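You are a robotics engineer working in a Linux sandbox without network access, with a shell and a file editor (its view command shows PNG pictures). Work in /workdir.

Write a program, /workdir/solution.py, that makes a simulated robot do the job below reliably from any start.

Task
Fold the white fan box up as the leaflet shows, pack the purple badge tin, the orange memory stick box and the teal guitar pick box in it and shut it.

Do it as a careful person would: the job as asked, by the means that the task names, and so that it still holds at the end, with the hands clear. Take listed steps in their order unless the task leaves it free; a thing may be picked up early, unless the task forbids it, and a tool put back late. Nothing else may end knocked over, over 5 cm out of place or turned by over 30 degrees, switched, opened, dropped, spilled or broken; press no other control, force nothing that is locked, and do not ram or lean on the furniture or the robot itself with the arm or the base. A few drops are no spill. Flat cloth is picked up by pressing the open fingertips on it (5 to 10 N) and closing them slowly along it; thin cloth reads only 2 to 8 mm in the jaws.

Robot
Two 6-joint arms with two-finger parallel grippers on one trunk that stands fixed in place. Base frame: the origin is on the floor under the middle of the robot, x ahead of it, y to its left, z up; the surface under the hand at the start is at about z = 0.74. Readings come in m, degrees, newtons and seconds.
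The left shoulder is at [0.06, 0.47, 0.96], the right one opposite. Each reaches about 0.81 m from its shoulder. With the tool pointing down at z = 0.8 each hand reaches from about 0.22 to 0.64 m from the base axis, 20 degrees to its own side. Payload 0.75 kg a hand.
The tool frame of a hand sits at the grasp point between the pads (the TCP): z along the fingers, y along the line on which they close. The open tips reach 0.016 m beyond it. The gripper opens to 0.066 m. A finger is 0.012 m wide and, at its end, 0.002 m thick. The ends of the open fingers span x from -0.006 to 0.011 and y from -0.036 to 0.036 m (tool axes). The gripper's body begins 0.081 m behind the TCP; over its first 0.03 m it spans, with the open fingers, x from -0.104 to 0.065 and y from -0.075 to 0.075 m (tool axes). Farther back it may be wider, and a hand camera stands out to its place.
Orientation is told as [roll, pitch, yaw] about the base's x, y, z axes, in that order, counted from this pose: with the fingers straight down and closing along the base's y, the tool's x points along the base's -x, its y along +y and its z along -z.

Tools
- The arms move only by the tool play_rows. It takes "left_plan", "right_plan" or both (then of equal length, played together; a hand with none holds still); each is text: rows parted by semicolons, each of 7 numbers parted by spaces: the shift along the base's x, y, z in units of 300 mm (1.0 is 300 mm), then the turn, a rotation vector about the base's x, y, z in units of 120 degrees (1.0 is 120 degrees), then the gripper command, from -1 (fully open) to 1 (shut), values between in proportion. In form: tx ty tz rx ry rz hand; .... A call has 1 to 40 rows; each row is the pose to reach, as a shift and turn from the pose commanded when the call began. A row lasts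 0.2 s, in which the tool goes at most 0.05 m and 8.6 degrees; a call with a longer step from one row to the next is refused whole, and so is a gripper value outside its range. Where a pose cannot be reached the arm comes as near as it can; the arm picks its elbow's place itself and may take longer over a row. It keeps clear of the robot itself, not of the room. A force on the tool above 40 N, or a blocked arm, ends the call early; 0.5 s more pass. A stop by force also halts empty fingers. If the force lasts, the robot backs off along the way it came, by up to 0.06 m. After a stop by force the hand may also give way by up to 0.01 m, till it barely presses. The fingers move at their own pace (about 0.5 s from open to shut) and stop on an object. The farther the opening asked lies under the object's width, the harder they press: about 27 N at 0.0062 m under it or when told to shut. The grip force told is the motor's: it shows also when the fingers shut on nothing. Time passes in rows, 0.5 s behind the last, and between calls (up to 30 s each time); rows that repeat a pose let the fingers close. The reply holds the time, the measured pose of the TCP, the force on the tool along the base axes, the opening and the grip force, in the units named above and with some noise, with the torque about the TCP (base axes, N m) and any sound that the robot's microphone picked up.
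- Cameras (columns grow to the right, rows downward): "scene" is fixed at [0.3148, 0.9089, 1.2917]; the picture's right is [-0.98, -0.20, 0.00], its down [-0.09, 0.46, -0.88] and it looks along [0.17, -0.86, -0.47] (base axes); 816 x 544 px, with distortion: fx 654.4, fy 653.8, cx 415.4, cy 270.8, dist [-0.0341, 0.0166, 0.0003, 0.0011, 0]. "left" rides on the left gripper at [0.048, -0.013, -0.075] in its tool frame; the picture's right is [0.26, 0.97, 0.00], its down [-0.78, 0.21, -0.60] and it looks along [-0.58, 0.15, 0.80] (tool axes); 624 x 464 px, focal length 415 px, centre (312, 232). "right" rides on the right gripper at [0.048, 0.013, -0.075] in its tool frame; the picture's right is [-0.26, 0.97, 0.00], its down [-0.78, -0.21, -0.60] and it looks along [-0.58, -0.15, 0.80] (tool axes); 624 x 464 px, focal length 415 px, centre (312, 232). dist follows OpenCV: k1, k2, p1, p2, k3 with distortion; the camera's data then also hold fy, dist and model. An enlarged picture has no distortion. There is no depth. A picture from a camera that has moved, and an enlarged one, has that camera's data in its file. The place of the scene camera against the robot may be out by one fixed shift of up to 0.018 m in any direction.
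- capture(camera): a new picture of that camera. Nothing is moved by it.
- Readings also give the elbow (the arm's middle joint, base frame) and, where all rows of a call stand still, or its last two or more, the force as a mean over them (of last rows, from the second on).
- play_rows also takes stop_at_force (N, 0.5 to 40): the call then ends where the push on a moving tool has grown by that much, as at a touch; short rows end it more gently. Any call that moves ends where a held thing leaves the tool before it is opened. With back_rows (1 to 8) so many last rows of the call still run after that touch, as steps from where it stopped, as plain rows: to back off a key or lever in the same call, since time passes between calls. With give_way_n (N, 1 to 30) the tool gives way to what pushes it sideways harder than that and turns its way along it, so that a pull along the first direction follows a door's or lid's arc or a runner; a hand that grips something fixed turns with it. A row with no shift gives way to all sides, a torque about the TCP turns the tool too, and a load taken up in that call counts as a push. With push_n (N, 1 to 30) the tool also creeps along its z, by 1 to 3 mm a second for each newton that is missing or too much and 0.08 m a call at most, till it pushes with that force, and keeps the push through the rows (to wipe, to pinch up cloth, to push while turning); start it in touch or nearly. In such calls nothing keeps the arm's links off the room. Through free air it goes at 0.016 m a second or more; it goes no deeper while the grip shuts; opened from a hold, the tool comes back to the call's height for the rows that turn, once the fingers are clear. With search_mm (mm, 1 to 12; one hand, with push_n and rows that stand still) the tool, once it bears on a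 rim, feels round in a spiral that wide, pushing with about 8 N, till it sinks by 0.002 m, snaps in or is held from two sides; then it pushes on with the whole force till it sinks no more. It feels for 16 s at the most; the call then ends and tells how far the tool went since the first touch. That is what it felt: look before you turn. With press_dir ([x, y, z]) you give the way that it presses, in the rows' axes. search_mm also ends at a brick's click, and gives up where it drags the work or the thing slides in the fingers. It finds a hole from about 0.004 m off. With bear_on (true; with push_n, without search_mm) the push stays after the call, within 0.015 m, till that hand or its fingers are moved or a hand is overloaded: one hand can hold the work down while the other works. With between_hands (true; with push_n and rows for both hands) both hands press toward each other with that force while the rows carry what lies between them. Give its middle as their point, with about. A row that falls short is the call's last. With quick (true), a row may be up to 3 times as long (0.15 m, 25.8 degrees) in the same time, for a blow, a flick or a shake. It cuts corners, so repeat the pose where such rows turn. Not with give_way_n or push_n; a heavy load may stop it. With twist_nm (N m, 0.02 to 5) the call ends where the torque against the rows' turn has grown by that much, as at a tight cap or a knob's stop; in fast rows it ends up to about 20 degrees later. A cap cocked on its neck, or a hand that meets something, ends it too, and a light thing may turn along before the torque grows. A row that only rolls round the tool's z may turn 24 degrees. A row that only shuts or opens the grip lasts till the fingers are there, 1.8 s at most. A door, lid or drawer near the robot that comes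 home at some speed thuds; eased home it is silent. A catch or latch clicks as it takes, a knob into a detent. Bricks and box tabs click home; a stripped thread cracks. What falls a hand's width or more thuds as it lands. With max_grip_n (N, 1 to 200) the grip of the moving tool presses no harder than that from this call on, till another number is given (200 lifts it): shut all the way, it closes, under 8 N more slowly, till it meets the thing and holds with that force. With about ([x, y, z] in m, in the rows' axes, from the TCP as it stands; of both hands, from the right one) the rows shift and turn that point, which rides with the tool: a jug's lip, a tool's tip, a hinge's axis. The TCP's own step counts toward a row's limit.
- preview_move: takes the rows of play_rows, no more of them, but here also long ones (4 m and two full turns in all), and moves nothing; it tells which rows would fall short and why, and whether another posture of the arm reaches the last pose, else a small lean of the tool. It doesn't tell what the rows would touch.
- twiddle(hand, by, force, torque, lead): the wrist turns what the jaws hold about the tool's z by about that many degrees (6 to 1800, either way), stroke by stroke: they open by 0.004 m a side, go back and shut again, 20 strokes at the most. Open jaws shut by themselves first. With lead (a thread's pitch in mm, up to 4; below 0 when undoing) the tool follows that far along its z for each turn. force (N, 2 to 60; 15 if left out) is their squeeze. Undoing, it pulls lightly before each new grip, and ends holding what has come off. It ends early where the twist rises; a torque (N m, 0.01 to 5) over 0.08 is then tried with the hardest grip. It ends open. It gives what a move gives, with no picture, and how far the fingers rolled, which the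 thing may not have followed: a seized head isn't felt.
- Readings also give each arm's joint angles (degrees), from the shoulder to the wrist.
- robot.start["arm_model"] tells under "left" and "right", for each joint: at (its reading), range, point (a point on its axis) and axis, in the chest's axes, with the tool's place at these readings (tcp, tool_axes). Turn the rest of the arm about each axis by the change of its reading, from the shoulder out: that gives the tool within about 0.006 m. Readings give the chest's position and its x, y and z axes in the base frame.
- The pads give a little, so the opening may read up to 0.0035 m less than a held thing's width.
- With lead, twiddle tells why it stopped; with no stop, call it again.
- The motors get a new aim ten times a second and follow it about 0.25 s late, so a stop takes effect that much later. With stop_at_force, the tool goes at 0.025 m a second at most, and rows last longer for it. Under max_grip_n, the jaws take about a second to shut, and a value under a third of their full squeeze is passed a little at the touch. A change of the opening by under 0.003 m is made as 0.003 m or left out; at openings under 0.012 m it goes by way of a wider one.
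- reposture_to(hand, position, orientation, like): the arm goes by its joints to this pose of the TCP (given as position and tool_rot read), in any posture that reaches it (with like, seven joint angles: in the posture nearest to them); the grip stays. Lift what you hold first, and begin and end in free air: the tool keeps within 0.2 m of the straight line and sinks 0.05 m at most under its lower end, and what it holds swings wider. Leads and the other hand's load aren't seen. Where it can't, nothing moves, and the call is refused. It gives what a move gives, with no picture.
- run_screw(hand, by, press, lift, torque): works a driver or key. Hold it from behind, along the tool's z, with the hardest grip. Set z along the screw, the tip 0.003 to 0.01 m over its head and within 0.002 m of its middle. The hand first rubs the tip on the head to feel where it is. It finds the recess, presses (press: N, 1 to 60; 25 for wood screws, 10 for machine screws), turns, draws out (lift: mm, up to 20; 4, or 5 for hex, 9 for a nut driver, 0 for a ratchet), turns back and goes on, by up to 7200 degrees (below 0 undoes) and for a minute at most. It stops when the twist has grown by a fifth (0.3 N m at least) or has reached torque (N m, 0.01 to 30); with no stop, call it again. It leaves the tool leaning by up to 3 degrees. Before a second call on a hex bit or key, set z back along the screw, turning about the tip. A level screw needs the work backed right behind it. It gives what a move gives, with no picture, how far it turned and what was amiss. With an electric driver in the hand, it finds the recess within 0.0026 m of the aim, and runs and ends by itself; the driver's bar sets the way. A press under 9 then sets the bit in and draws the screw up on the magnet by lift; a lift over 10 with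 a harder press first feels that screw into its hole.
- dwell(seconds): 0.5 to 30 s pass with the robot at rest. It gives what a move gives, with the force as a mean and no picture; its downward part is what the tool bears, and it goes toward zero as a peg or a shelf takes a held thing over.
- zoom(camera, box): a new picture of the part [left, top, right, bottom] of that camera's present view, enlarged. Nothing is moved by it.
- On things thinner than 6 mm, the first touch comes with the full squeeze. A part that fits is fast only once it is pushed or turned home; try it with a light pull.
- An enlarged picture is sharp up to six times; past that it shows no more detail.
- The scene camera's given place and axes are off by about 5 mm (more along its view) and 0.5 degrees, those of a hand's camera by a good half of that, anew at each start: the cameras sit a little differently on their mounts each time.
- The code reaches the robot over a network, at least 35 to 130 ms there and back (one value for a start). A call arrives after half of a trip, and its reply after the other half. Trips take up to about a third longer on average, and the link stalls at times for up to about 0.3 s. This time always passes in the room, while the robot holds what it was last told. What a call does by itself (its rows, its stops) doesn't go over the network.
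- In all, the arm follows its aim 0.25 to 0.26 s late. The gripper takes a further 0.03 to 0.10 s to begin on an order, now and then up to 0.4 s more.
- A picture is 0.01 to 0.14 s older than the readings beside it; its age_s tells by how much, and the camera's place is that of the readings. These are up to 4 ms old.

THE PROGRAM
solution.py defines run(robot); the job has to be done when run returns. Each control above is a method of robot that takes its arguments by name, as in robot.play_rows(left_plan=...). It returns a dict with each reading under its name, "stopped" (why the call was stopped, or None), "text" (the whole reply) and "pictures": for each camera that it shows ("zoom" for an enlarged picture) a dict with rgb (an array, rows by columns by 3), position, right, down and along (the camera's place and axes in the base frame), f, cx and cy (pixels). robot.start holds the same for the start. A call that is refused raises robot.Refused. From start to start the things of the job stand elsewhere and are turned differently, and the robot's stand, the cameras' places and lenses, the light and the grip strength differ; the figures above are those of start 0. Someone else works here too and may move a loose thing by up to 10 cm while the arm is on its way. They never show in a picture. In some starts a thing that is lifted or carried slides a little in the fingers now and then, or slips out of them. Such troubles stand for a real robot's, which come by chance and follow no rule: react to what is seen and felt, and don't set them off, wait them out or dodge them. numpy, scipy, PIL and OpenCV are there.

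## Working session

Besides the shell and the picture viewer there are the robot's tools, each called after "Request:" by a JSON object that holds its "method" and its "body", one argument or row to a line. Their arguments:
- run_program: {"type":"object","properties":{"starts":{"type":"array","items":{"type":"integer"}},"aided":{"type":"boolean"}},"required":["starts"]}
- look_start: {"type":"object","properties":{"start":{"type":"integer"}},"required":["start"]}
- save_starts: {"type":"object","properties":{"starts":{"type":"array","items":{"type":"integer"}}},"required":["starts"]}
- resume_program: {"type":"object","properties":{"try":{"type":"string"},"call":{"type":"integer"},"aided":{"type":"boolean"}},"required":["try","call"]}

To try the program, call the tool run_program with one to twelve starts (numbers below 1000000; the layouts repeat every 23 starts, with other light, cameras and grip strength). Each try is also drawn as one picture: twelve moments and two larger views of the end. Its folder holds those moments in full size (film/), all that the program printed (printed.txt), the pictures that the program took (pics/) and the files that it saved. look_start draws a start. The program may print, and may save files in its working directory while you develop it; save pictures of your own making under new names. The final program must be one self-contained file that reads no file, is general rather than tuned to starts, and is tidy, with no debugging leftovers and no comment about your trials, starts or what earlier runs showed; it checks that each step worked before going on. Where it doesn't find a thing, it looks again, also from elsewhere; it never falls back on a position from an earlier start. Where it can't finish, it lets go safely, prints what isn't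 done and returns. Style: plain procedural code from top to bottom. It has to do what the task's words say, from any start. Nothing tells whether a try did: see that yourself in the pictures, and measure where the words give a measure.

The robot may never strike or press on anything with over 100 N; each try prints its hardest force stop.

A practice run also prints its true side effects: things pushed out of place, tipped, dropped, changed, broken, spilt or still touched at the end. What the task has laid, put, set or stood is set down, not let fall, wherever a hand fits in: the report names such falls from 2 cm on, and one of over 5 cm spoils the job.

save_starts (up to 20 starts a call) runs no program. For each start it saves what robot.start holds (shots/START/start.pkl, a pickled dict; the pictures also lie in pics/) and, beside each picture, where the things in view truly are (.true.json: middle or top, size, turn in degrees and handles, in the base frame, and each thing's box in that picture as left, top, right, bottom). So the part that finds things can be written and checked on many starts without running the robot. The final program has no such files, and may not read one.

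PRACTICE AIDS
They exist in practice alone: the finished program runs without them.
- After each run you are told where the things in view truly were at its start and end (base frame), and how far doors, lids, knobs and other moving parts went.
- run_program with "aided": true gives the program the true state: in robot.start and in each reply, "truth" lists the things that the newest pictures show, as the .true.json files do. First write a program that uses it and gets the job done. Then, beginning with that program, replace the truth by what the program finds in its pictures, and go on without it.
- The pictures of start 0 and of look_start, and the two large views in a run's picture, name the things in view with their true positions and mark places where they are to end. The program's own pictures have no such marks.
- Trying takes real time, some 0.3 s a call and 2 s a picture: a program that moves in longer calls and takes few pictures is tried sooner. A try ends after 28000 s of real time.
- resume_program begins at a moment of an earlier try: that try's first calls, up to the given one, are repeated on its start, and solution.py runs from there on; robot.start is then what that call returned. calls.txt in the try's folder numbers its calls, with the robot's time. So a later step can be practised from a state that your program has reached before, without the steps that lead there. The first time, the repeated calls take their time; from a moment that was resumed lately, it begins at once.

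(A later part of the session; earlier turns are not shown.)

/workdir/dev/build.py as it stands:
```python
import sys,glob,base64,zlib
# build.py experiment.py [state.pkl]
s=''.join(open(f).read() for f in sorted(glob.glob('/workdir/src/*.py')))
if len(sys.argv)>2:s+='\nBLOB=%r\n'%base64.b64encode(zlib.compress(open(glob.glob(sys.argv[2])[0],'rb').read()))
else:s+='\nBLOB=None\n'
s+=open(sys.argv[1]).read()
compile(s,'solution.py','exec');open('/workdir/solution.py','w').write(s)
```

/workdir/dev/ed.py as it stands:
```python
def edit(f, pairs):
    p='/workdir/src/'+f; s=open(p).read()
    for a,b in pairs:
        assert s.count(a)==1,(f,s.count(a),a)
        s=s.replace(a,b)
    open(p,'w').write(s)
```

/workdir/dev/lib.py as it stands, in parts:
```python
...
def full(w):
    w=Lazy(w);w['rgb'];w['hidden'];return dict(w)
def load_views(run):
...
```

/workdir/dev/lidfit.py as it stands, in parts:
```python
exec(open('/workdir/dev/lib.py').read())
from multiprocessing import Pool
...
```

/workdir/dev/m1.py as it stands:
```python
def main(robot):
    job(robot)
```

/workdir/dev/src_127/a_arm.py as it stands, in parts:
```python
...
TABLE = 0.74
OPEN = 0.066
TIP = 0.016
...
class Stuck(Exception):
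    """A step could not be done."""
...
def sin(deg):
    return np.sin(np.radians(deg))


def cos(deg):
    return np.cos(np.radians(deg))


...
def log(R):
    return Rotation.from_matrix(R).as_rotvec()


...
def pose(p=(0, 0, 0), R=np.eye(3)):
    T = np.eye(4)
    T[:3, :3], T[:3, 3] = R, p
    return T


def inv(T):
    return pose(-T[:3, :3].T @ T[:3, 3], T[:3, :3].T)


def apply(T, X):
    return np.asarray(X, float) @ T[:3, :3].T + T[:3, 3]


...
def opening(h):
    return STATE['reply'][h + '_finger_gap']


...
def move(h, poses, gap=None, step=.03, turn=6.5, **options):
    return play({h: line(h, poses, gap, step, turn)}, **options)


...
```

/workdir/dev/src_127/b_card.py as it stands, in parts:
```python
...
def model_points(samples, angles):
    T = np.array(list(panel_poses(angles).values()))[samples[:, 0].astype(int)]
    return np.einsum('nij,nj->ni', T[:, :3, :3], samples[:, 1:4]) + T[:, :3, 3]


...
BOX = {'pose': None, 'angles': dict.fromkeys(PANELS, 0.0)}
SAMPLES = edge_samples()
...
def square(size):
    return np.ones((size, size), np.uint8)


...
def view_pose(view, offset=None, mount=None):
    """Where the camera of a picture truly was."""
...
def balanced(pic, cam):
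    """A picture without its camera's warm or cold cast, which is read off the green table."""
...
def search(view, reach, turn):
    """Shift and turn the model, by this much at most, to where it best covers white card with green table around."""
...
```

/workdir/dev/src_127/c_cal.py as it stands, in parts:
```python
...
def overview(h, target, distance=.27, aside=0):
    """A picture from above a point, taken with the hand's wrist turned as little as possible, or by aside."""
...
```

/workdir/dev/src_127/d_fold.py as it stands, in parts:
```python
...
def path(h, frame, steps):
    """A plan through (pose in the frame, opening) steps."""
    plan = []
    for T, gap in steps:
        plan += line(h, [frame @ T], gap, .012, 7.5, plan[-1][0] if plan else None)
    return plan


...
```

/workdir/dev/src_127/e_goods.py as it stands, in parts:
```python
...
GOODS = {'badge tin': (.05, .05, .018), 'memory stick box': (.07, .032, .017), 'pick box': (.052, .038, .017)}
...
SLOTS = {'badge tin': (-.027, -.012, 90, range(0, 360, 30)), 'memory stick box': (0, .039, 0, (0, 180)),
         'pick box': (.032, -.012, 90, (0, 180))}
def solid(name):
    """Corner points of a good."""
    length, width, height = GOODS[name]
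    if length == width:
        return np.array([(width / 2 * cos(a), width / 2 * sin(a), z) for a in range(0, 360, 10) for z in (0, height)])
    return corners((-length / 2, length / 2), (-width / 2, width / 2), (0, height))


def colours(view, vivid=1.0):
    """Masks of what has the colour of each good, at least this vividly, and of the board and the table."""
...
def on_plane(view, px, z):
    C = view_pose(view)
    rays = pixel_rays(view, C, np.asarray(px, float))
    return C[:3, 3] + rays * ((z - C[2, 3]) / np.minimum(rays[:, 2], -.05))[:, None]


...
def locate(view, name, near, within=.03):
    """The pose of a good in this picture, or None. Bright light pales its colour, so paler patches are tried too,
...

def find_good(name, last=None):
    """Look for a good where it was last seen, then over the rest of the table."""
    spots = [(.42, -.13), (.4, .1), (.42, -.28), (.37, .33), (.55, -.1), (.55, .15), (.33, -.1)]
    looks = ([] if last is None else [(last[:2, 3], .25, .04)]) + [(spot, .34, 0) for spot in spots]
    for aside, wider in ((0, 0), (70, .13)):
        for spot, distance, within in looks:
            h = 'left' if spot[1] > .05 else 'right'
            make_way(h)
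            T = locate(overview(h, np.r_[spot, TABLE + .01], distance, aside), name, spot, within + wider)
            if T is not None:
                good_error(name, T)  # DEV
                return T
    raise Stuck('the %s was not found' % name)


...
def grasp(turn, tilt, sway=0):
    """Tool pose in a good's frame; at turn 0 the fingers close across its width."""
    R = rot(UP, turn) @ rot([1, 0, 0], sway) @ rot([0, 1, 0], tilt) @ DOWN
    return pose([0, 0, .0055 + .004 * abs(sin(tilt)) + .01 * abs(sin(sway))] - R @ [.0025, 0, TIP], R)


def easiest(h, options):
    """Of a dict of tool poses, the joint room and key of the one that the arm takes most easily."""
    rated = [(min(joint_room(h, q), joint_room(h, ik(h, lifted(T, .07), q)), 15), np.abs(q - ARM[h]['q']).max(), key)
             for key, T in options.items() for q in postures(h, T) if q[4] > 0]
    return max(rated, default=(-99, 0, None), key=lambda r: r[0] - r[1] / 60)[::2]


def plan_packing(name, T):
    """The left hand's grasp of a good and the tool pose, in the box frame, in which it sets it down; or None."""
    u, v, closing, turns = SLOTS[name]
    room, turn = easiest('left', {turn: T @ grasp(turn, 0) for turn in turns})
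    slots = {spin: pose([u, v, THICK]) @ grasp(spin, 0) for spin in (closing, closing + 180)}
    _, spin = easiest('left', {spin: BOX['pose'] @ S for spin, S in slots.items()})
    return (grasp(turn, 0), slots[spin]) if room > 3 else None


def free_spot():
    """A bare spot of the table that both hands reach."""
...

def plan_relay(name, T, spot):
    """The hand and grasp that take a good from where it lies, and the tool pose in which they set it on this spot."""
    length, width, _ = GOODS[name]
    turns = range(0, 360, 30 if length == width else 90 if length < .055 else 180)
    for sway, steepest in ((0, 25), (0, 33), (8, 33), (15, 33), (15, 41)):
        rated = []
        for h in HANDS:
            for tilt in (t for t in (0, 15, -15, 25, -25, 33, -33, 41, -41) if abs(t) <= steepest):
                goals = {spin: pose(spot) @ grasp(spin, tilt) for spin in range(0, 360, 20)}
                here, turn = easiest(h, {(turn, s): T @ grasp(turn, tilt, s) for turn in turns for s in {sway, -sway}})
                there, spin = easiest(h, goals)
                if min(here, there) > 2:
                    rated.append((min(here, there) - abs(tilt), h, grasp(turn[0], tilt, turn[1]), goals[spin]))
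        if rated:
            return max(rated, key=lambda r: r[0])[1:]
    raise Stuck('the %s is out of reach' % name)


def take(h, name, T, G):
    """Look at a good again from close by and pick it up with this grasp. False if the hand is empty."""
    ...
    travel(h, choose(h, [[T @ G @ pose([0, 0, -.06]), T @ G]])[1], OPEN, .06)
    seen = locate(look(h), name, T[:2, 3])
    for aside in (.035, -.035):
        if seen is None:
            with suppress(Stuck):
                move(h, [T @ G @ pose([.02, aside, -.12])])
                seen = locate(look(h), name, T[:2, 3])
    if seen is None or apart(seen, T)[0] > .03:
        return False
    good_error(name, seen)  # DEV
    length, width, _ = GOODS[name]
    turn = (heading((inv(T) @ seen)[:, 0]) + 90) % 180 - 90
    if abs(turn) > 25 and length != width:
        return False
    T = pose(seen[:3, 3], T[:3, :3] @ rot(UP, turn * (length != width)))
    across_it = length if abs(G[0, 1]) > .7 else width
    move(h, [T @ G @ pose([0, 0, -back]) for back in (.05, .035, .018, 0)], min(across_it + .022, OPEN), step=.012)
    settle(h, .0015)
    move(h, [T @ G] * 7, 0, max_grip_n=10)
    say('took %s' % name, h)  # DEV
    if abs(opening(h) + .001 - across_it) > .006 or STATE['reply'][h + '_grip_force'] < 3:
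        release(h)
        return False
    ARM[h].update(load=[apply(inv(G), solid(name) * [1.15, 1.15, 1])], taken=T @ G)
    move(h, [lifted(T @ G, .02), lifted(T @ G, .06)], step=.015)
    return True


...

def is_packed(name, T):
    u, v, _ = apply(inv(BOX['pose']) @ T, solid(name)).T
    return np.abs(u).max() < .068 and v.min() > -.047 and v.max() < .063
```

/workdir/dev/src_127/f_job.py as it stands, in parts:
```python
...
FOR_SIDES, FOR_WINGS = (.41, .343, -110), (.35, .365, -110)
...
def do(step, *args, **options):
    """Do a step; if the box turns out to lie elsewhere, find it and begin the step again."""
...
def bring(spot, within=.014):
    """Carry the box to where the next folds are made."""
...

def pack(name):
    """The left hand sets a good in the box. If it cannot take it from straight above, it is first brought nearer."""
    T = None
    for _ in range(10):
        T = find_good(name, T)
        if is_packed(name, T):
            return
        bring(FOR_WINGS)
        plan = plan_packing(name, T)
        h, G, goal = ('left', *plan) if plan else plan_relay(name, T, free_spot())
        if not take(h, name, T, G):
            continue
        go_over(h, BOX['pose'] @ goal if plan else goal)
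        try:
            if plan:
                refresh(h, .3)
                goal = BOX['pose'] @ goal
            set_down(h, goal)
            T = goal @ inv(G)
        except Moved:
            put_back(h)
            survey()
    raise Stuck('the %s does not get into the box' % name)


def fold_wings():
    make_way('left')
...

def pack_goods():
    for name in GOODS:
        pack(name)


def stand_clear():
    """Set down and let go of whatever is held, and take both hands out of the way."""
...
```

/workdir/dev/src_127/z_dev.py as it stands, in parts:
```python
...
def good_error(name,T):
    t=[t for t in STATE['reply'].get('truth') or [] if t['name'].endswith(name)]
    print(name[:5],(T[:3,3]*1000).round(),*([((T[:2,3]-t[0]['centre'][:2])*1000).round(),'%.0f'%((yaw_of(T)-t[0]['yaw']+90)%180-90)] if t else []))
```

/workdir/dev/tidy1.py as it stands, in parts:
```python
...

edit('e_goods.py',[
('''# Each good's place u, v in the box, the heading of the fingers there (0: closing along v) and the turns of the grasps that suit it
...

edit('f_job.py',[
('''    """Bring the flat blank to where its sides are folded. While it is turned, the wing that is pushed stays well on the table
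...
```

```bash
cd /workdir; grep -n "^def \|^[A-Z_]* *=" src/b_card.py src/c_cal.py src/d_fold.py | cut -c1-170; grep -n "SAVED t[456]" runs/119_start*/log.txt; ls runs | tail -40 | tr '\n' ' '
```

```text
src/b_card.py:4:THICK = 0.003
src/b_card.py:7:def make_panels():
src/b_card.py:33:PANELS = make_panels()
src/b_card.py:36:def panel_poses(angles):
src/b_card.py:46:def prism(outline):
src/b_card.py:55:def cast(eye, rays, normals, offsets):
src/b_card.py:65:def finger_points(gap, s):
src/b_card.py:72:def camera_pose(pic):
src/b_card.py:76:def project(pic, C, X):
src/b_card.py:83:def pixel_rays(pic, C, px):
src/b_card.py:87:def edge_samples(spacing=.004):
src/b_card.py:100:def what_is_seen(poses, eye, rays):
src/b_card.py:112:def visible_edges(pic, C, angles, samples):
src/b_card.py:134:def channels(pic):
src/b_card.py:143:def profiles(image, px, normal, s):
src/b_card.py:149:def edge_response(pic, px, normal, kind, reach):
src/b_card.py:163:def find_edges(pic, px, normal, kind, reach):
src/b_card.py:175:def model_points(samples, angles):
src/b_card.py:182:BOX = {'pose': None, 'angles': dict.fromkeys(PANELS, 0.0)}
src/b_card.py:183:SAMPLES = edge_samples()
src/b_card.py:184:SLACK = np.array([.0007] * 3 + [.0025] * 3)  # how far a single picture's camera may be from where it is reckoned
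src/b_card.py:185:SEEN = {cam: np.zeros(6) for cam in ('scene', 'left', 'right')}  # how each camera sits on its mount
src/b_card.py:186:CASTS = {cam: [] for cam in SEEN}  # how much too warm its pictures have been
src/b_card.py:187:TABLE_BROWNNESS = .08
src/b_card.py:190:def shifted(x):
src/b_card.py:194:def square(size):
src/b_card.py:198:def hide_body(mask, pic, C, points):
src/b_card.py:209:def corners(x, y, z):
src/b_card.py:213:def arm_bodies(h, q, gap):
src/b_card.py:223:def view_pose(view, offset=None, mount=None):
src/b_card.py:232:def balanced(pic, cam):
src/b_card.py:241:def as_view(pic, cam):
src/b_card.py:259:def look(cam):
src/b_card.py:263:def look_from_afar(centre, radius):
src/b_card.py:274:def borne_by(creases):
src/b_card.py:283:def fit(views, spread, reaches, leave_out=()):
src/b_card.py:352:def agreement(views, angles, samples):
src/b_card.py:367:def sweep(views, name, low, high):
src/b_card.py:375:def likeliest(views, options):
src/b_card.py:382:def card_likeness(view):
src/b_card.py:394:def surface(eye):
src/b_card.py:405:def search(view, reach, turn):
src/c_cal.py:3:ON_TABLE = np.array([1, 1, .01, .002, .002, 6])
src/c_cal.py:4:MOUNT_DOUBT = [.003] * 3 + [.005] * 3
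src/c_cal.py:5:TABLE_DEPTH = .67  # from the table's near edge to the foot of the ledge
src/c_cal.py:6:OVERHANG = .055  # how far the ledge's top juts out
src/c_cal.py:9:def place(x, y, yaw):
src/c_cal.py:13:def find_ledge():
src/c_cal.py:35:def off_ledge(points):
src/c_cal.py:41:def station(x, y, yaw, hand=(0, 0)):
src/c_cal.py:48:def park(h):
src/c_cal.py:53:def viewing_posture(h, target, distance, tilt, towards, spin):
src/c_cal.py:64:def overview(h, target, distance=.27, aside=0):
src/c_cal.py:76:def find_blank():
src/c_cal.py:90:def calibration_postures(h, area, count):
src/c_cal.py:106:def calibrate(h, area, count=8):
src/c_cal.py:131:def calibrate_right():
src/c_cal.py:156:def calibrate_scene():
src/c_cal.py:167:def match(views, searched, turn, leave_out, shape):
src/c_cal.py:181:def bent_creases(but):
src/c_cal.py:185:def sight(target, leave_out, aside=0, shapes=({},)):
src/c_cal.py:210:def survey(guesses=(), u=0.0, v=0.0):
src/c_cal.py:226:def refresh(h, least=.45):
src/d_fold.py:4:EDGES = {'sideL': ('sideL', -131.7, 0), 'sideR': ('sideR', 131.7, 0),
src/d_fold.py:7:HELD_BY_FRONT = ('sideL', 'sideR', 'front_earL', 'front_earR')
src/d_fold.py:10:ROLL_LINE = -.035  # where along the box the left hand rolls the front wall
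src/d_fold.py:11:LID_LINE = -.025  # where along the box both hands work on the lid
src/d_fold.py:14:def crease_frame(name, along=0.0):
src/d_fold.py:22:def across(x, z, lean, gap, side, finger=-1):
src/d_fold.py:30:def path(h, frame, steps):
src/d_fold.py:38:def follow(h, frame, steps, **options):
src/d_fold.py:42:def flap_gap(angle, length, anchor, lean):
src/d_fold.py:52:def pinch_plan(start, goal, length, anchor, most):
src/d_fold.py:73:def flap(name):
src/d_fold.py:81:def pinch_entry(name):
src/d_fold.py:92:def pinch(h, name, goal, along=0.0, most=38):
src/d_fold.py:140:def tilt_for(h, point):
src/d_fold.py:145:def reaching(h, point, tilt=None, spin=0):
src/d_fold.py:152:def drag(h, spot):
src/d_fold.py:163:def nudged(turn):
src/d_fold.py:168:def nudge(h, turn, height):
src/d_fold.py:190:def carry(h, goal):
src/d_fold.py:210:def hold_lid():
src/d_fold.py:224:def let_go(h):
src/d_fold.py:229:def fold_ear(h, name, goal):
src/d_fold.py:253:def roof_point(front, top, inner, down):
src/d_fold.py:261:def roll_plan():
src/d_fold.py:275:def roll_front():
src/d_fold.py:302:def haul(goals):
src/d_fold.py:313:def unclamp():
src/d_fold.py:318:def seat_tabs():
src/d_fold.py:351:def bend_strip(h, anchor=.003):
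src/d_fold.py:379:def from_front(x, z, gap=0):
src/d_fold.py:384:def steady():
src/d_fold.py:407:def lift_lid():
src/d_fold.py:430:def on_lid(back, lid, down, tuck=None):
src/d_fold.py:439:def from_behind(lid, side, clear=0.0):
src/d_fold.py:445:def raising_plan(side):
src/d_fold.py:456:def too_high(h):
src/d_fold.py:460:def insist(h, push, most):
src/d_fold.py:470:def shut_lid(shift):
src/d_fold.py:531:def press_lid():
runs/119_start504/log.txt:99:SAVED t4 call 428
runs/119_start504/log.txt:118:SAVED t5 call 480
runs/119_start504/log.txt:147:SAVED t6 call 607
runs/119_start518/log.txt:92:SAVED t4 call 418
runs/119_start518/log.txt:104:SAVED t5 call 447
runs/119_start518/log.txt:129:SAVED t6 call 556
runs/119_start520/log.txt:72:SAVED t4 call 356
runs/119_start520/log.txt:91:SAVED t5 call 408
runs/119_start520/log.txt:120:SAVED t6 call 532
runs/119_start521/log.txt:83:SAVED t4 call 393
runs/119_start521/log.txt:102:SAVED t5 call 445
runs/119_start521/log.txt:134:SAVED t6 call 589
runs/119_start524/log.txt:78:SAVED t4 call 390
runs/119_start524/log.txt:90:SAVED t5 call 419
runs/119_start524/log.txt:129:SAVED t6 call 596
runs/119_start525/log.txt:75:SAVED t4 call 383
runs/119_start525/log.txt:87:SAVED t5 call 410
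runs/119_start525/log.txt:116:SAVED t6 call 555
runs/119_start528/log.txt:73:SAVED t4 call 363
runs/119_start528/log.txt:92:SAVED t5 call 415
runs/119_start528/log.txt:125:SAVED t6 call 580
runs/119_start530/log.txt:78:SAVED t4 call 384
runs/119_start530/log.txt:91:SAVED t5 call 418
runs/119_start530/log.txt:123:SAVED t6 call 565
runs/119_start532/log.txt:77:SAVED t4 call 380
runs/119_start532/log.txt:89:SAVED t5 call 407
runs/119_start532/log.txt:122:SAVED t6 call 550
116_start67 119_start504 119_start518 119_start520 119_start521 119_start524 119_start525 119_start528 119_start530 119_start532 120_start532 121_start68 121_start69 121_start70 121_start71 121_start72 121_start73 121_start74 121_start75 121_start76 121_start77 121_start83 121_start90 122_start75 123_start75 124_start75 125_start504 126_start504 127_start106 127_start113 127_start78 127_start79 127_start80 127_start81 127_start82 127_start84 127_start85 127_start86 127_start87 127_start88 
```

```bash
cd /workdir; ls runs/127_start106 runs/127_start106/pics | tail -50 | tr '\n' ' '; cat runs/127_start106/printed.txt | tail -20; sed -n 48,75p src/c_cal.py; sed -n 220,262p src/b_card.py; sed -n 226,236p src/c_cal.py; cat dev/lib.py; sed -n 89,122p runs/119_start532/log.txt | cut -c1-170
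```

```text
509_left.json 509_left.png 512_right.json 512_right.png 526_right.json 526_right.png 528_right.json 528_right.png 533_left.json 533_left.png 537_right.json 537_right.png 551_right.json 551_right.png 553_right.json 553_right.png 558_left.json 558_left.png 561_right.json 561_right.png 573_right.json 573_right.png 575_right.json 575_right.png 578_left.json 578_left.png 581_right.json 581_right.png 592_right.json 592_right.png 594_right.json 594_right.png 598_left.json 598_left.png 601_right.json 601_right.png 612_right.json 612_right.png 614_right.json 614_right.png 617_left.json 617_left.png 620_right.json 620_right.png 630_right.json 630_right.png 633_left.json 633_left.png 636_right.json 636_right.png Stopped: the badge tin does not get into the box. Not done: pack goods, fold wings, fold tuck, shut.
def park(h):
    rest = pose([.3, .35, 1.05] if h == 'left' else [.33, -.35, 1.17], rot([0, 1, 0], -15) @ DOWN)
    travel(h, postures(h, rest)[0], OPEN)


def viewing_posture(h, target, distance, tilt, towards, spin):
    """Joint angles with which the hand's camera looks at a point from this far, tilted towards a heading."""
    R = rot([-sin(towards), cos(towards), 0], -tilt) @ rot(UP, spin) @ DOWN
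    ray = unit([-.45, .1 if h == 'left' else -.1, .9])
    T = pose(target - R @ (np.array([.048, 0, -.075]) + ray * distance), R)
    if T[2, 3] < TABLE + .09 or (R @ ray)[2] > -.6:
        return None
    return next((q for q in postures(h, T) if q[4] > 0 and abs(q[3]) < 80 and joint_room(h, q) > 5
                 and off_bar(h, q) > .03 and off_ledge(np.vstack(arm_bodies(h, q, OPEN))) > 0), None)


def overview(h, target, distance=.27, aside=0):
    """A picture from above a point, taken with the hand's wrist turned as little as possible, or by aside."""
    towards = heading(target - shoulder(h))
    for tilt in (0, 15, 30, 45):
        options = [viewing_posture(h, target, distance, tilt, towards, spin) for spin in range(0, 360, 15)]
        options = [q for q in options if q is not None]
        if options:
            travel(h, min(options, key=lambda q: np.abs(q - ARM[h]['q'] - [0, 0, 0, 0, 0, aside]).sum()), OPEN)
            return look(h)
    raise Stuck('the %s camera gets no view' % h)


    return [apply(T, b) for b in hand] + [np.vstack([points[a] + cube, points[b] + cube]) for a, b in ((4, 2), (2, 0))]


def view_pose(view, offset=None, mount=None):
    """Where the camera of a picture truly was."""
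    cam = view['camera']
    mount = SEEN[cam] if mount is None else mount
    if cam == 'scene':
        return camera_pose(view) @ shifted(mount)
    return fk(cam, view['q'] + (ARM[cam]['offset'] if offset is None else offset)) @ view['mount'] @ shifted(mount)


def balanced(pic, cam):
    """A picture without its camera's warm or cold cast, which is read off the green table."""
    light, green, brown = channels(dict(pic))
    table = (green > .08) & (green < .2) & (light > 4.5)
    if table.mean() > .04:
        CASTS[cam].append(np.median(brown[table & (light >= np.median(light[table]))]) - TABLE_BROWNNESS)
    return dict(pic, rgb=pic['rgb'] * np.exp(np.median(CASTS[cam] or 0) * np.array([-.55, 0, .55])).astype(np.float32))


def as_view(pic, cam):
    """A picture with what is needed to place it, and with the robot's own parts marked."""
    view = dict(balanced(pic, cam), camera=cam, trim=np.eye(4), slack=1)
    if cam != 'scene':
        view['q'] = read_joints(cam)
        view['mount'] = inv(fk(cam, view['q'])) @ camera_pose(pic)
    C, mask = view_pose(view), np.zeros(pic['rgb'].shape[:2], np.uint8)
    for h in HANDS:
        load = [apply(tool(h), points) for points in ARM[h]['load']]
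        for body in arm_bodies(h, joints(h), opening(h))[:2 if h == cam else None] + load:
            hide_body(mask, view, C, body)
    black = (cv2.GaussianBlur(pic['rgb'].max(2), (0, 0), 1) < 70).astype(np.uint8)
    black = cv2.morphologyEx(black, cv2.MORPH_OPEN, square(17)) & cv2.dilate(mask, square(61))
    view['hidden'] = cv2.dilate(mask | black, square(13)).astype(np.float32)
    keep_view(view)  # DEV
    return view


def look(cam):
    return as_view(STATE['robot'].capture(camera=cam)['pictures'][cam], cam)


def refresh(h, least=.45):
    """Take the box's place from the hand's camera, close up."""
    before = BOX['pose']
    share, expected = fit([look(h)], {'box': ON_TABLE * .004}, (8, 5, 3, 2, 1))
    print('r%.2f/%.0f' % (share, 1000 * apart(before, BOX['pose'])[0]), end=' ')  # DEV
    if share < least and expected > 25:
        BOX['pose'] = before
        if not BOX.get('confirmed'):
            raise Moved


import glob,sys,json,os
exec(''.join(open(f).read() for f in sorted(glob.glob('/workdir/src/*.py'))))
class Lazy(dict):
    def __missing__(s,k):
        if k=='rgb':s[k]=cv2.imread(s['file'])[...,::-1].copy()
        elif k=='hidden':s[k]=cv2.imdecode(s['hid'],0).astype('f4')
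        else:raise KeyError(k)
        return s[k]
def full(w):
    w=Lazy(w);w['rgb'];w['hidden'];return dict(w)
def load_views(run):
    p=glob.glob('/workdir/runs/%s_*/views.pkl'%run)[0] if '/' not in run else run
    v,a,s,b=pickle.load(open(p,'rb'))
    for h in HANDS:ARM[h].update(a[h])
    SEEN.update(s);BOX.update(b);out=[]
    files=sorted((f for f in glob.glob(os.path.dirname(p)+'/pics/*.png') if not os.path.basename(f).startswith('000_')),key=lambda f:int(os.path.basename(f).split('_')[0]))
    files=files[len(files)-len(v):]
    for k,(w,*rest) in enumerate(v):
        w=Lazy(w)
        if 'call' in w:
            w['hid']=w.pop('hidden')
            w['file']=files[k]
        else:w['hidden']=w['hidden'].astype('f4')
        out.append((w,*rest))
    return out
SAVED t5 call 407
m1.7 m1.4 m0.8 badge [433. -23. 749.]
m0.8 badge [434. -21. 749.]
ENDED stopped in row 1 (right hand): the force on the tool passed its limit 
took badge tin t764 | tip [325 220 26] err [-7 -1 11] F [3 -1 8] gap 23/1N
m0.7 badge [423. -16. 749.]
m0.8 badge [423. -16. 749.]
took badge tin t794 | tip [330 209 14] err [-0 0 -1] F [-10 3 -1] gap 49/10N
set t803 | tip [310 90 3] err [-0 -1 -3] F [-8 2 8] gap 49/10N
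m0.4 badge [319.  45. 740.]
m0.4 badge [319.  44. 740.]
took badge tin t823 | tip [308 90 4] err [-1 -0 -2] F [-4 -5 2] gap 49/10N
r1.00/1 set t833 | tip [-27 -10 7] err [0 -0 -1] F [0 -2 2] gap 49/10N
m0.5 badge [348. 395. 743.]
m0.5 memor [ 415. -100.  749.]
m0.3 memor [ 414. -100.  749.]
took memory stick box t862 | tip [411 232 12] err [1 0 -3] F [-8 3 -2] gap 31/9N
set t870 | tip [312 90 3] err [1 -1 -3] F [11 -1 6] gap 31/9N
m1.0 memor [320.  42. 740.]
m0.8 memor [320.  40. 740.]
took memory stick box t890 | tip [315 93 7] err [0 0 1] F [-2 -2 2] gap 31/9N
r0.82/1 set t900 | tip [-3 41 10] err [-1 2 2] F [0 2 12] gap 31/9N
m1.1 memor [384. 352. 743.]
m1.3 pick  [ 431. -176.  749.]
m1.1 pick  [ 431. -177.  749.]
took pick box t930 | tip [476 274 15] err [-0 -0 0] F [1 -1 -2] gap 37/8N
set t939 | tip [310 91 6] err [-2 0 0] F [14 -2 8] gap 37/9N
m0.6 pick  [320.  45. 740.]
m0.4 pick  [321.  44. 740.]
took pick box t957 | tip [310 90 3] err [-2 -2 -3] F [5 6 -3] gap 37/9N
r0.94/1 set t965 | tip [31 -11 7] err [-1 -1 -2] F [-1 3 2] gap 37/8N
m0.8 pick  [327. 340. 743.]
== pack_goods t969
SAVED t6 call 550
```

View /workdir/runs/127_start106/pics/512_right.png

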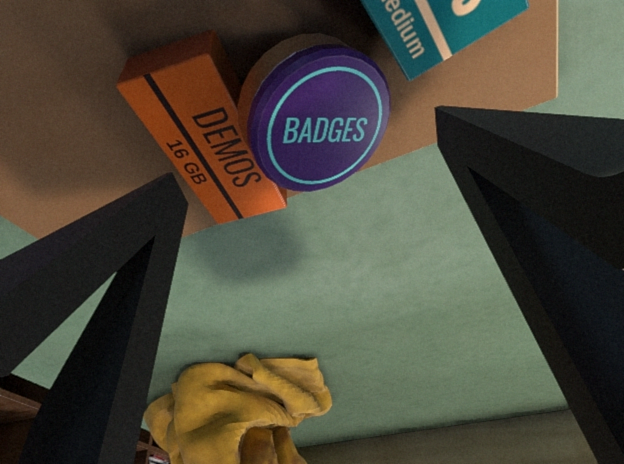

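```bash
cd /workdir; ls runs/127_start106/pics/*.png | xargs -n1 basename | awk -F_ '$1>395' | tr '\n' ' '; grep -n "" runs/127_start106/calls.txt | sed -n '425,470p' | cut -c1-140
```

```text
396_left.png 397_zoom.png 399_left.png 413_right.png 439_left.png 440_zoom.png 443_right.png 446_left.png 449_right.png 464_right.png 466_right.png 471_left.png 474_right.png 486_right.png 488_right.png 491_left.png 493_left.png 496_right.png 506_right.png 509_left.png 512_right.png 526_right.png 528_right.png 533_left.png 537_right.png 551_right.png 553_right.png 558_left.png 561_right.png 573_right.png 575_right.png 578_left.png 581_right.png 592_right.png 594_right.png 598_left.png 601_right.png 612_right.png 614_right.png 617_left.png 620_right.png 630_right.png 633_left.png 636_right.png 425:425 769.3 s play_rows
426:426 775.5 s play_rows
427:427 775.7 s capture
428:428 778.2 s play_rows
429:429 779.1 s play_rows
430:430 780.0 s play_rows
431:431 780.8 s play_rows
432:432 782.8 s play_rows
433:433 784.6 s play_rows
434:434 786.9 s play_rows
435:435 788.1 s play_rows
436:436 790.0 s play_rows
437:437 793.4 s play_rows
438:438 793.5 s capture
439:439 796.1 s play_rows
440:440 796.2 s capture
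441:441 800.5 s play_rows
442:442 803.0 s play_rows
443:443 803.1 s capture
444:444 804.9 s play_rows
445:445 805.0 s capture
446:446 808.2 s play_rows
447:447 812.9 s play_rows
448:448 813.0 s capture
449:449 816.1 s play_rows
450:450 817.0 s play_rows
451:451 817.8 s play_rows
452:452 818.7 s play_rows
453:453 820.8 s play_rows
454:454 822.0 s play_rows
455:455 823.9 s play_rows
456:456 828.5 s play_rows
457:457 828.7 s capture
458:458 832.3 s play_rows
459:459 835.0 s play_rows
460:460 835.1 s capture
461:461 838.3 s play_rows
462:462 842.2 s play_rows
463:463 842.3 s capture
464:464 844.5 s play_rows
465:465 845.4 s play_rows
466:466 846.2 s play_rows
467:467 847.0 s play_rows
468:468 849.0 s play_rows
469:469 850.9 s play_rows
470:470 852.1 s play_rows
```

```bash
cd /workdir; sed -n 1,70p src/b_card.py | sed -n '4,70p'; sed -n 175,182p src/b_card.py; sed -n 209,221p src/b_card.py; sed -n 83,86p src/b_card.py; ls runs/*/views.pkl | wc -l; grep -l "== pack_goods" runs/*/log.txt | wc -l; grep -h -B0 -A0 "^took.*gap [0-9]*/[0-2]N" runs/*/log.txt | wc -l; grep -h "^took" runs/*/log.txt | wc -l; grep  "^took.*gap [0-9]*/[0-2]N" runs/*/log.txt | cut -c1-150 | tail -20
```

```text
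THICK = 0.003


def make_panels():
    """name: (parent, hinge point, hinge axis, outline, indices of the outline's creased sides)"""
    def both(points):
        return points + [(-u, v) for u, v in points[::-1]]
    panels = {
        'floor': (None, (0, 0), (1, 0), both([(86.5, -69), (86.5, 69)]), (0, 1, 2, 3)),
        'front': ('floor', (0, -69), (-1, 0), both([(86.9, -114), (86.9, -69)]), (1, 3)),
        'top': ('front', (0, -114), (-1, 0), both([(83.9, -121), (83.9, -114)]), (1, 3)),
        'inner': ('top', (0, -121), (-1, 0), both([(81, -164.3), (83.9, -121)]), (1,)),
        'back': ('floor', (0, 69), (1, 0), both([(86.9, 69), (86.9, 114.2)]), (1, 3)),
        'lid': ('back', (0, 114.2), (1, 0), both([(82.8, 114.2), (82.8, 242.3)]), (0, 1, 2, 3)),
        'tuck': ('lid', (0, 242.3), (1, 0), both([(77.4, 242.3), (65.7, 278.7)]), (3,))}
    side = [(86.5, -66.4), (131.7, -66.4), (131.7, 66.4), (86.5, 66.4)]
    front_ear = [(89.5, -124.6), (119.8, -124.6), (129.8, -104.2), (129.8, -65.8), (89.5, -65.8)]
    back_ear = [(89.5, 118.1), (119.8, 118.1), (129.8, 98), (129.8, 65.8), (89.5, 65.8)]
    tab = [(30, -164.3), (32, -167.3), (63, -167.3), (65, -164.3)]
    wing = [(82.8, 119.9), (91.8, 122.4), (103.8, 133.2), (119.2, 159.7), (119.2, 221), (82.8, 235.1)]
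    for name, s in (('L', -1), ('R', 1)):
        panels['side' + name] = ('floor', (s * 86.5, 0), (0, -s), [(s * u, v) for u, v in side], (0, 2, 3))
        panels['front_ear' + name] = ('side' + name, (0, -65.8), (-1, 0), [(s * u, v) for u, v in front_ear], (3,))
        panels['back_ear' + name] = ('side' + name, (0, 65.8), (1, 0), [(s * u, v) for u, v in back_ear], (3,))
        panels['wing' + name] = ('lid', (s * 82.3, 0), (0, -s), [(s * u, v) for u, v in wing], (5,))
        panels['tab' + name] = ('inner', (0, -164.3), (-1, 0), [(s * u, v) for u, v in tab], (3,))
    return panels


PANELS = make_panels()


def panel_poses(angles):
    """Pose of every panel (flat coordinates to box frame) for these crease angles."""
    out = {}
    for name, (parent, point, axis, _, _) in PANELS.items():
        p = np.r_[np.array(point) / 1000, THICK / 2]
        R = rot(np.r_[axis, 0], angles.get(name, 0.0))
        out[name] = (out[parent] if parent else np.eye(4)) @ pose(p - R @ p, R)
    return out


def prism(outline):
    """Half-spaces (n, c) with n.x <= c of a panel: its cut sides, then its upper and lower face."""
    a = np.array(outline, float) / 1000
    e = np.roll(a, -1, 0) - a
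    n = np.column_stack([e[:, 1], -e[:, 0]]) / np.linalg.norm(e, axis=1)[:, None]
    n *= np.sign(((a - a.mean(0)) * n).sum(1))[:, None]
    return (np.vstack([np.column_stack([n, 0 * n[:, 0]]), UP, -UP]), np.r_[(n * a).sum(1), THICK, 0.0])


def cast(eye, rays, normals, offsets):
    """Where rays enter a convex body: distance (inf for a miss) and index of the face."""
    along = rays @ normals.T
    with np.errstate(divide='ignore', invalid='ignore'):
        t = (offsets - normals @ eye) / along
    enter = np.where(along < 0, t, -np.inf)
    near, far = enter.max(1), np.where(along > 0, t, np.inf).min(1)
    return np.where((near < far) & (near > 0), near, np.inf), enter.argmax(1)


def finger_points(gap, s):
    """Corners of one finger in the tool frame; s is the side it is on."""
    rings = ((.016, .0065, 0, .002), (-.034, .025, .004, .024), (-.049, .030, .006, .028), (-.085, .022, .007, .028))
    return np.array([(x * w + .0025 - .002 * s, s * (gap / 2 + y), z)
                     for z, w, y0, y1 in rings for x in (-1, 1) for y in (y0, y1)])

def model_points(samples, angles):
    T = np.array(list(panel_poses(angles).values()))[samples[:, 0].astype(int)]
    return np.einsum('nij,nj->ni', T[:, :3, :3], samples[:, 1:4]) + T[:, :3, 3]


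# ---------------------------------------------------------------- fitting the model to pictures

BOX = {'pose': None, 'angles': dict.fromkeys(PANELS, 0.0)}
def corners(x, y, z):
    return np.array([(a, b, c) for a in x for b in y for c in z], float)


def arm_bodies(h, q, gap):
    """The arm as clouds of points whose hulls cover it: two fingers, then the rest."""
    T, _, points = chain(h, q)
    hand = [finger_points(gap, -1), finger_points(gap, 1), corners((-.03, .03), (-.075, .075), (-.11, -.081)),
            corners((.03, .067), (-.027, .027), (-.105, -.07)), corners((-.106, 0), (-.025, .025), (-.15, -.1)),
            corners((-.035, .035), (-.03, .03), (-.22, -.1))]
    cube = corners(*[(-.03, .03)] * 3)
    return [apply(T, b) for b in hand] + [np.vstack([points[a] + cube, points[b] + cube]) for a, b in ((4, 2), (2, 0))]

def pixel_rays(pic, C, px):
    return np.column_stack([(px - [pic['cx'], pic['cy']]) / pic['f'], np.ones(len(px))]) @ C[:3, :3].T


154
70
19
427
runs/095_start18/log.txt:took badge tin t644 T=82 @[-3 -7] | tip [299 99 6] err [-1 0 -0] F [-0 0 -1] gap 39/0N
runs/097_start22/log.txt:took memory stick box t799 | tip [319 74 6] err [-0 1 0] F [1 1 -3] gap 28/0N
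runs/099_start35/log.txt:took memory stick box t763 | tip [419 174 13] err [5 -0 -3] F [-6 2 -4] gap 26/0N
runs/109_start42/log.txt:took memory stick box t754 | tip [531 250 15] err [-1 0 -0] F [-2 1 -4] gap 27/0N
runs/109_start46/log.txt:took pick box t812 | tip [313 86 8] err [1 1 2] F [-2 -3 0] gap 30/0N
runs/109_start47/log.txt:took badge tin t610 | tip [403 197 26] err [-4 1 11] F [1 -1 19] gap 45/2N
runs/109_start48/log.txt:took memory stick box t853 | tip [320 102 4] err [0 0 -2] F [5 7 -4] gap 32/2N
runs/119_start521/log.txt:took memory stick box t964 | tip [323 119 8] err [0 1 2] F [-1 -2 -2] gap 24/0N
runs/119_start530/log.txt:took memory stick box t810 | tip [452 262 12] err [2 -1 -3] F [-5 3 -3] gap 18/0N
runs/119_start532/log.txt:took badge tin t764 | tip [325 220 26] err [-7 -1 11] F [3 -1 8] gap 23/1N
```

```bash
cd /workdir; cat > /tmp/e1.py <<'EOF'
import sys; sys.path.insert(0,'/workdir/dev')
from ed import edit
edit('e_goods.py',[
('''def find_good(name, last=None):
    """Look for a good where it was last seen, then over the rest of the table."""
''','''def things_beside(view, name, T):
    """Points on top of what stands near a good, in its frame: the other goods in this picture and the box's walls."""
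    masks = colours(view)
    others = np.any([masks[other] for other in GOODS if other != name], 0) & (view['hidden'] == 0)
    px = 3 * np.argwhere(cv2.morphologyEx(others.astype(np.uint8), cv2.MORPH_OPEN, square(4))[::3, ::3])[:, ::-1]
    card = apply(BOX['pose'], model_points(SAMPLES, BOX['angles']))
    points = apply(inv(T), np.vstack([on_plane(view, px, T[2, 3] + .015), card[card[:, 2] > TABLE + .02]]))
    ways = np.array([(cos(a), sin(a), 0) for a in range(0, 360, 10)])
    return points[(points @ ways.T - (solid(name) @ ways.T).max(0)).max(1) > .002]


def find_good(name, last=None):
    """Look for a good where it was last seen, then over the rest of the table. Its pose and what stands beside it."""
'''),
('''            T = locate(overview(h, np.r_[spot, TABLE + .01], distance, aside), name, spot, within + wider)
            if T is not None:
                good_error(name, T)  # DEV
                return T
''','''            view = overview(h, np.r_[spot, TABLE + .01], distance, aside)
            T = locate(view, name, spot, within + wider)
            if T is not None:
                good_error(name, T)  # DEV
                return T, things_beside(view, name, T)
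'''),
('''def easiest(h, options):''','''def span(name, G):
    """How wide a good is between the fingers in this grasp, and how far they open to take it."""
    length, width, _ = GOODS[name]
    wide = length if abs(G[0, 1]) > .7 else width
    return wide, min(wide + .022, OPEN)


def has_room(name, G, beside):
    """Whether the fingers get to this grasp without meeting any of these points."""
    x, y, z = apply(inv(G), beside).T
    up = np.minimum((TIP - z) / .05, 1)
    met = (up > 0) & (np.abs(x - .0025) < .009 + .018 * up) & (np.abs(y) < span(name, G)[1] / 2 + .004 + .022 * up)
    return met.sum() < 6


def easiest(h, options):'''),
('''def plan_packing(name, T):''','''def plan_packing(name, T, beside):'''),
('''    room, turn = easiest('left', {turn: T @ grasp(turn, 0) for turn in turns})
''','''    room, turn = easiest('left', {turn: T @ grasp(turn, 0) for turn in turns if has_room(name, grasp(turn, 0), beside)})
'''),
('''def plan_relay(name, T, spot):
    """The hand and grasp that take a good from where it lies, and the tool pose in which they set it on this spot."""
''','''def plan_relay(name, T, beside, spot):
    """The hand and grasp that take a good from where it lies and the tool pose that sets it on this spot; or None."""
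'''),
('''                here, turn = easiest(h, {(turn, s): T @ grasp(turn, tilt, s) for turn in turns for s in {sway, -sway}})
                there, spin = easiest(h, goals)
                if min(here, there) > 2:
                    rated.append((min(here, there) - abs(tilt), h, grasp(turn[0], tilt, turn[1]), goals[spin]))
        if rated:
            return max(rated, key=lambda r: r[0])[1:]
    raise Stuck('the %s is out of reach' % name)
''','''                grasps = [grasp(turn, tilt, s) for turn in turns for s in {sway, -sway}]
                here, best = easiest(h, {i: T @ G for i, G in enumerate(grasps) if has_room(name, G, beside)})
                there, spin = easiest(h, goals)
                if min(here, there) > 2:
                    rated.append((min(here, there) - abs(tilt), h, grasps[best], goals[spin]))
        if rated:
            return max(rated, key=lambda r: r[0])[1:]
    return None
'''),
('''    across_it = length if abs(G[0, 1]) > .7 else width
    move(h, [T @ G @ pose([0, 0, -back]) for back in (.05, .035, .018, 0)], min(across_it + .022, OPEN), step=.012)
''','''    wide, gap = span(name, G)
    move(h, [T @ G @ pose([0, 0, -back]) for back in (.05, .035, .018, 0)], gap, step=.012)
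'''),
('''abs(opening(h) + .001 - across_it)''','''abs(opening(h) + .001 - wide)'''),
('''def is_packed(name, T):
    u, v, _ = apply(inv(BOX['pose']) @ T, solid(name)).T
    return np.abs(u).max() < .068 and v.min() > -.047 and v.max() < .063
''','''def is_packed(name, T):
    """Whether a good lies in the box, clear of where the wings and the tuck go in."""
    u, v, _ = apply(inv(BOX['pose']) @ T, solid(name)).T
    return np.abs(u).max() < .068 and v.min() > -.047 and v.max() < .063


def is_in_place(name, T):
    return is_packed(name, T) and np.linalg.norm((inv(BOX['pose']) @ T)[:2, 3] - SLOTS[name][:2]) < .015
'''),
])
edit('f_job.py',[
('''def pack(name):
    """The left hand sets a good in the box. If it cannot take it from straight above, it is first brought nearer."""
    T = None
    for _ in range(10):
        T = find_good(name, T)
        if is_packed(name, T):
            return
        bring(FOR_WINGS)
        plan = plan_packing(name, T)
        h, G, goal = ('left', *plan) if plan else plan_relay(name, T, free_spot())
        if not take(h, name, T, G):
''','''def pack(name, fussy):
    """The left hand sets a good in the box. If it cannot take it from straight above, it is first brought nearer.
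    When fussy, only grasps with room for the fingers will do. False if the good is not in the box."""
    T = None
    for _ in range(7):
        T, beside = find_good(name, T)
        if (is_in_place if fussy else is_packed)(name, T):
            return True
        bring(FOR_WINGS)
        beside = beside if fussy else beside[:0]
        plan = plan_packing(name, T, beside)
        way = ('left', *plan) if plan else plan_relay(name, T, beside, free_spot())
        if way is None:
            print('HEMMED IN', name)  # DEV
            break
        h, G, goal = way
        if not take(h, name, T, G):
'''),
('''    raise Stuck('the %s does not get into the box' % name)


def fold_wings''','''    return False


def pack_goods():
    """Pack the goods in their order. One that the others hem in waits until they are out of its way."""
    waiting = list(GOODS)
    for fussy in (True, True, False, True, False):
        waiting = [name for name in waiting if not pack(name, fussy)]
    if waiting:
        raise Stuck('the %s does not get into the box' % waiting[0])


def fold_wings'''),
('''def pack_goods():
    for name in GOODS:
        pack(name)


''',''),
])
EOF
python3 /tmp/e1.py; grep -n "def pack" src/f_job.py
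cat > /tmp/t1.py <<'EOF'
exec(open('/workdir/dev/lib.py').read())
import io,contextlib
runs=sorted(glob.glob('/workdir/runs/119_*/views.pkl'))+sorted(glob.glob('/workdir/runs/109_*/views.pkl'))+sorted(glob.glob('/workdir/runs/116_*/views.pkl'))
for p in runs[int(sys.argv[1])::4]:
    L=open(os.path.dirname(p)+'/log.txt').read()
    m=re.search(r'SAVED t5 call (\d+)',L);m2=re.search(r'SAVED t6 call (\d+)',L)
    if not m or not m2:continue
    V=load_views(p);done=set();s=p.split('/')[-2]
    for w,a,B,tr in V:
        if not int(m[1])<w['call'][0]<=int(m2[1]) or w['camera']=='scene':continue
        BOX['pose']=B;BOX['angles'].update(a)
        v=full(w);v=dict(v);v['rgb']=balanced(dict(v),v['camera'])['rgb']
        if view_pose(v)[2,3]<.95:continue
        for name in GOODS:
            if name in done:continue
            with contextlib.redirect_stdout(io.StringIO()):T=locate(v,name,(0,0),0)
            if T is not None and T[2,3]>.745:
                done.add(name);b=things_beside(v,name,T)
                l,wd,_=GOODS[name];turns=range(0,180,30 if l==wd else 90 if l<.055 else 180)
                s+=' | %s %s d%.0f '%(name[:3],(T[:2,3]*1000).round(),1000*np.linalg.norm(b[:,:2],axis=1).min())+' '.join(''.join('.' if has_room(name,grasp(t,tl),b) else 'X' for t in turns) for tl in (0,25,-25))
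            break
    print(s.replace('. ',' ',0))
EOF
for i in 0 1 2 3; do python3 /tmp/t1.py $i > /tmp/o$i.txt 2>&1 & done; wait; cat /tmp/o[0-3].txt | cut -c1-200
```

```text
162:def pack(name, fussy):
193:def pack_goods():
119_start504 | bad [ 619. -127.] d60 ...... ...... ...... | mem [565. -71.] d57 . . . | pic [486. -49.] d42 .. .. ..
119_start524 | bad [ 446. -178.] d63 ...... ...... ...... | mem [428. -96.] d57 . . . | pic [383. -35.] d48 .. .. ..
119_start532 | bad [433. -22.] d62 ...... ...... ...... | mem [417. -98.] d53 . . . | pic [ 431. -176.] d59 .. .. ..
Traceback (most recent call last):
  File "/tmp/t1.py", line 8, in <module>
    V=load_views(p);done=set();s=p.split('/')[-2]
  File "<string>", line 22, in load_views
IndexError: list index out of range
119_start518 | bad [299. -52.] d62 ...... ...... ...... | mem [372. -84.] d63 . . . | pic [453. -78.] d56 .. .. ..
119_start525 | bad [ 317. -172.] d65 ...... ...... ...... | mem [ 382. -220.] d72 . . . | pic [ 459. -235.] d499 .. .. ..
Traceback (most recent call last):
  File "/tmp/t1.py", line 8, in <module>
    V=load_views(p);done=set();s=p.split('/')[-2]
  File "<string>", line 22, in load_views
IndexError: list index out of range
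119_start520 | bad [ 592. -164.] d62 ...... ...... ...... | mem [ 539. -102.] d57 . . . | pic [470. -65.] d55 .. .. ..
119_start528 | bad [ 352. -125.] d64 ...... ...... ...... | mem [ 319. -200.] d58 . . . | pic [ 323. -278.] d543 .. .. ..
Traceback (most recent call last):
  File "/tmp/t1.py", line 8, in <module>
    V=load_views(p);done=set();s=p.split('/')[-2]
  File "<string>", line 22, in load_views
IndexError: list index out of range
119_start521 | bad [413. -66.] d64 ...... ...... ...... | mem [ 396. -145.] d59 . . . | pic [ 414. -222.] d240 .. .. ..
119_start530 | bad [378. -85.] d62 ...... ...... ...... | mem [ 424. -149.] d46 . . . | pic [ 486. -187.] d53 .. .. ..
Traceback (most recent call last):
  File "/tmp/t1.py", line 8, in <module>
    V=load_views(p);done=set();s=p.split('/')[-2]
  File "<string>", line 22, in load_views
IndexError: list index out of range
```

```bash
cd /workdir; python3 dev/build.py dev/m1.py
```

```text
(no output)
```

Request:
{"method": "run_program", "body": {
  "starts": [106],
  "aided": true
}}

```text
start 106: the program ran to its end; ended at 1241 s after 677 calls; force stops 1, the hardest at 40 N; side effects: none; picture: runs/128_start106/film.png
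truly, at the start (base frame, m): white fan box middle [0.319, 0.133, 0.741], turned -73.0 degrees; purple badge tin middle [0.589, -0.166, 0.758], turned 64.0 degrees; white fan box inside top [0.32, 0.134, 0.743], turned -73.0 degrees; orange memory stick box middle [0.539, -0.102, 0.757], turned 45.0 degrees; teal guitar pick box middle [0.468, -0.066, 0.757], turned 61.0 degrees; white fan box front wall middle [0.231, 0.107, 0.741], turned to -0.0 degrees (shut 90.0, open 0.0); white fan box wall top middle [0.206, 0.099, 0.741], turned to -0.0 degrees (shut 90.0, open 0.0); white fan box inner wall middle [0.182, 0.092, 0.741], turned to -0.0 degrees (shut 90.0, open 0.0); white fan box right front ear middle [0.26, 0.002, 0.741], turned to -0.0 degrees (shut 90.0, open 0.0); white fan box right side middle [0.35, 0.029, 0.741], turned to 0.0 degrees (shut 90.0, open 0.0); white fan box left front ear middle [0.197, 0.21, 0.741], turned to -0.0 degrees (shut 90.0, open 0.0); brown goods board middle [0.533, -0.11, 0.744], turned 52.0 degrees; white fan box left side middle [0.287, 0.238, 0.741], turned to 0.0 degrees (shut 90.0, open 0.0); white fan box back wall middle [0.407, 0.16, 0.741], turned to -0.0 degrees (shut 90.0, open 0.0); white fan box right back ear middle [0.438, 0.055, 0.741], turned to 0.0 degrees (shut 90.0, open 0.0); white fan box left back ear middle [0.375, 0.264, 0.741], turned to 0.0 degrees (shut 90.0, open 0.0)
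truly, at the end (base frame, m): white fan box middle [0.365, 0.16, 0.741], turned -22.0 degrees; white fan box inside top [0.365, 0.162, 0.743], turned -22.0 degrees; white fan box left lid wing middle [0.291, 0.195, 0.77], turned to 93.3 degrees (shut 90.0, open 0.0); white fan box back wall middle [0.391, 0.226, 0.764], turned to 87.2 degrees (shut 90.0, open 0.0); white fan box left side middle [0.284, 0.193, 0.764], turned to 89.2 degrees (shut 90.0, open 0.0); white fan box lid middle [0.367, 0.167, 0.786], turned to 92.9 degrees (shut 90.0, open 0.0); white fan box wall top middle [0.34, 0.099, 0.787], turned to 87.5 degrees (shut 90.0, open 0.0); white fan box lid flap middle [0.343, 0.107, 0.768], turned to 86.6 degrees (shut 90.0, open 0.0); white fan box inner wall middle [0.341, 0.103, 0.765], turned to 91.6 degrees (shut 90.0, open 0.0); white fan box right lid wing middle [0.441, 0.134, 0.77], turned to 94.0 degrees (shut 90.0, open 0.0); white fan box front wall middle [0.339, 0.096, 0.764], turned to 89.3 degrees (shut 90.0, open 0.0); white fan box right side middle [0.445, 0.128, 0.764], turned to 89.2 degrees (shut 90.0, open 0.0); white fan box right front ear middle [0.394, 0.078, 0.764], turned to 89.6 degrees (shut 90.0, open 0.0)
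truly, parts that move: white fan box front wall turns from 90 (shut) to 0 (open) degrees: -0 at the start, -0.1 to 91 on the way, 89.3 at the end; white fan box wall top turns from 90 (shut) to 0 (open) degrees: -0 at the start, -0 to 89.7 on the way, 87.5 at the end; white fan box inner wall turns from 90 (shut) to 0 (open) degrees: -0 at the start, -0 to 119.9 on the way, 91.6 at the end; white fan box right front ear turns from 90 (shut) to 0 (open) degrees: -0 at the start, -32.8 to 160 on the way, 89.6 at the end; white fan box right side turns from 90 (shut) to 0 (open) degrees: 0 at the start, 0 to 150.5 on the way, 89.2 at the end; white fan box left front ear turns from 90 (shut) to 0 (open) degrees: -0 at the start, -33.2 to 155.4 on the way, 89.6 at the end; white fan box left side turns from 90 (shut) to 0 (open) degrees: 0 at the start, 0 to 150.7 on the way, 89.2 at the end; white fan box back wall turns from 90 (shut) to 0 (open) degrees: -0 at the start, -1.5 to 90.6 on the way, 87.2 at the end
The box is folded, packed and shut.
```

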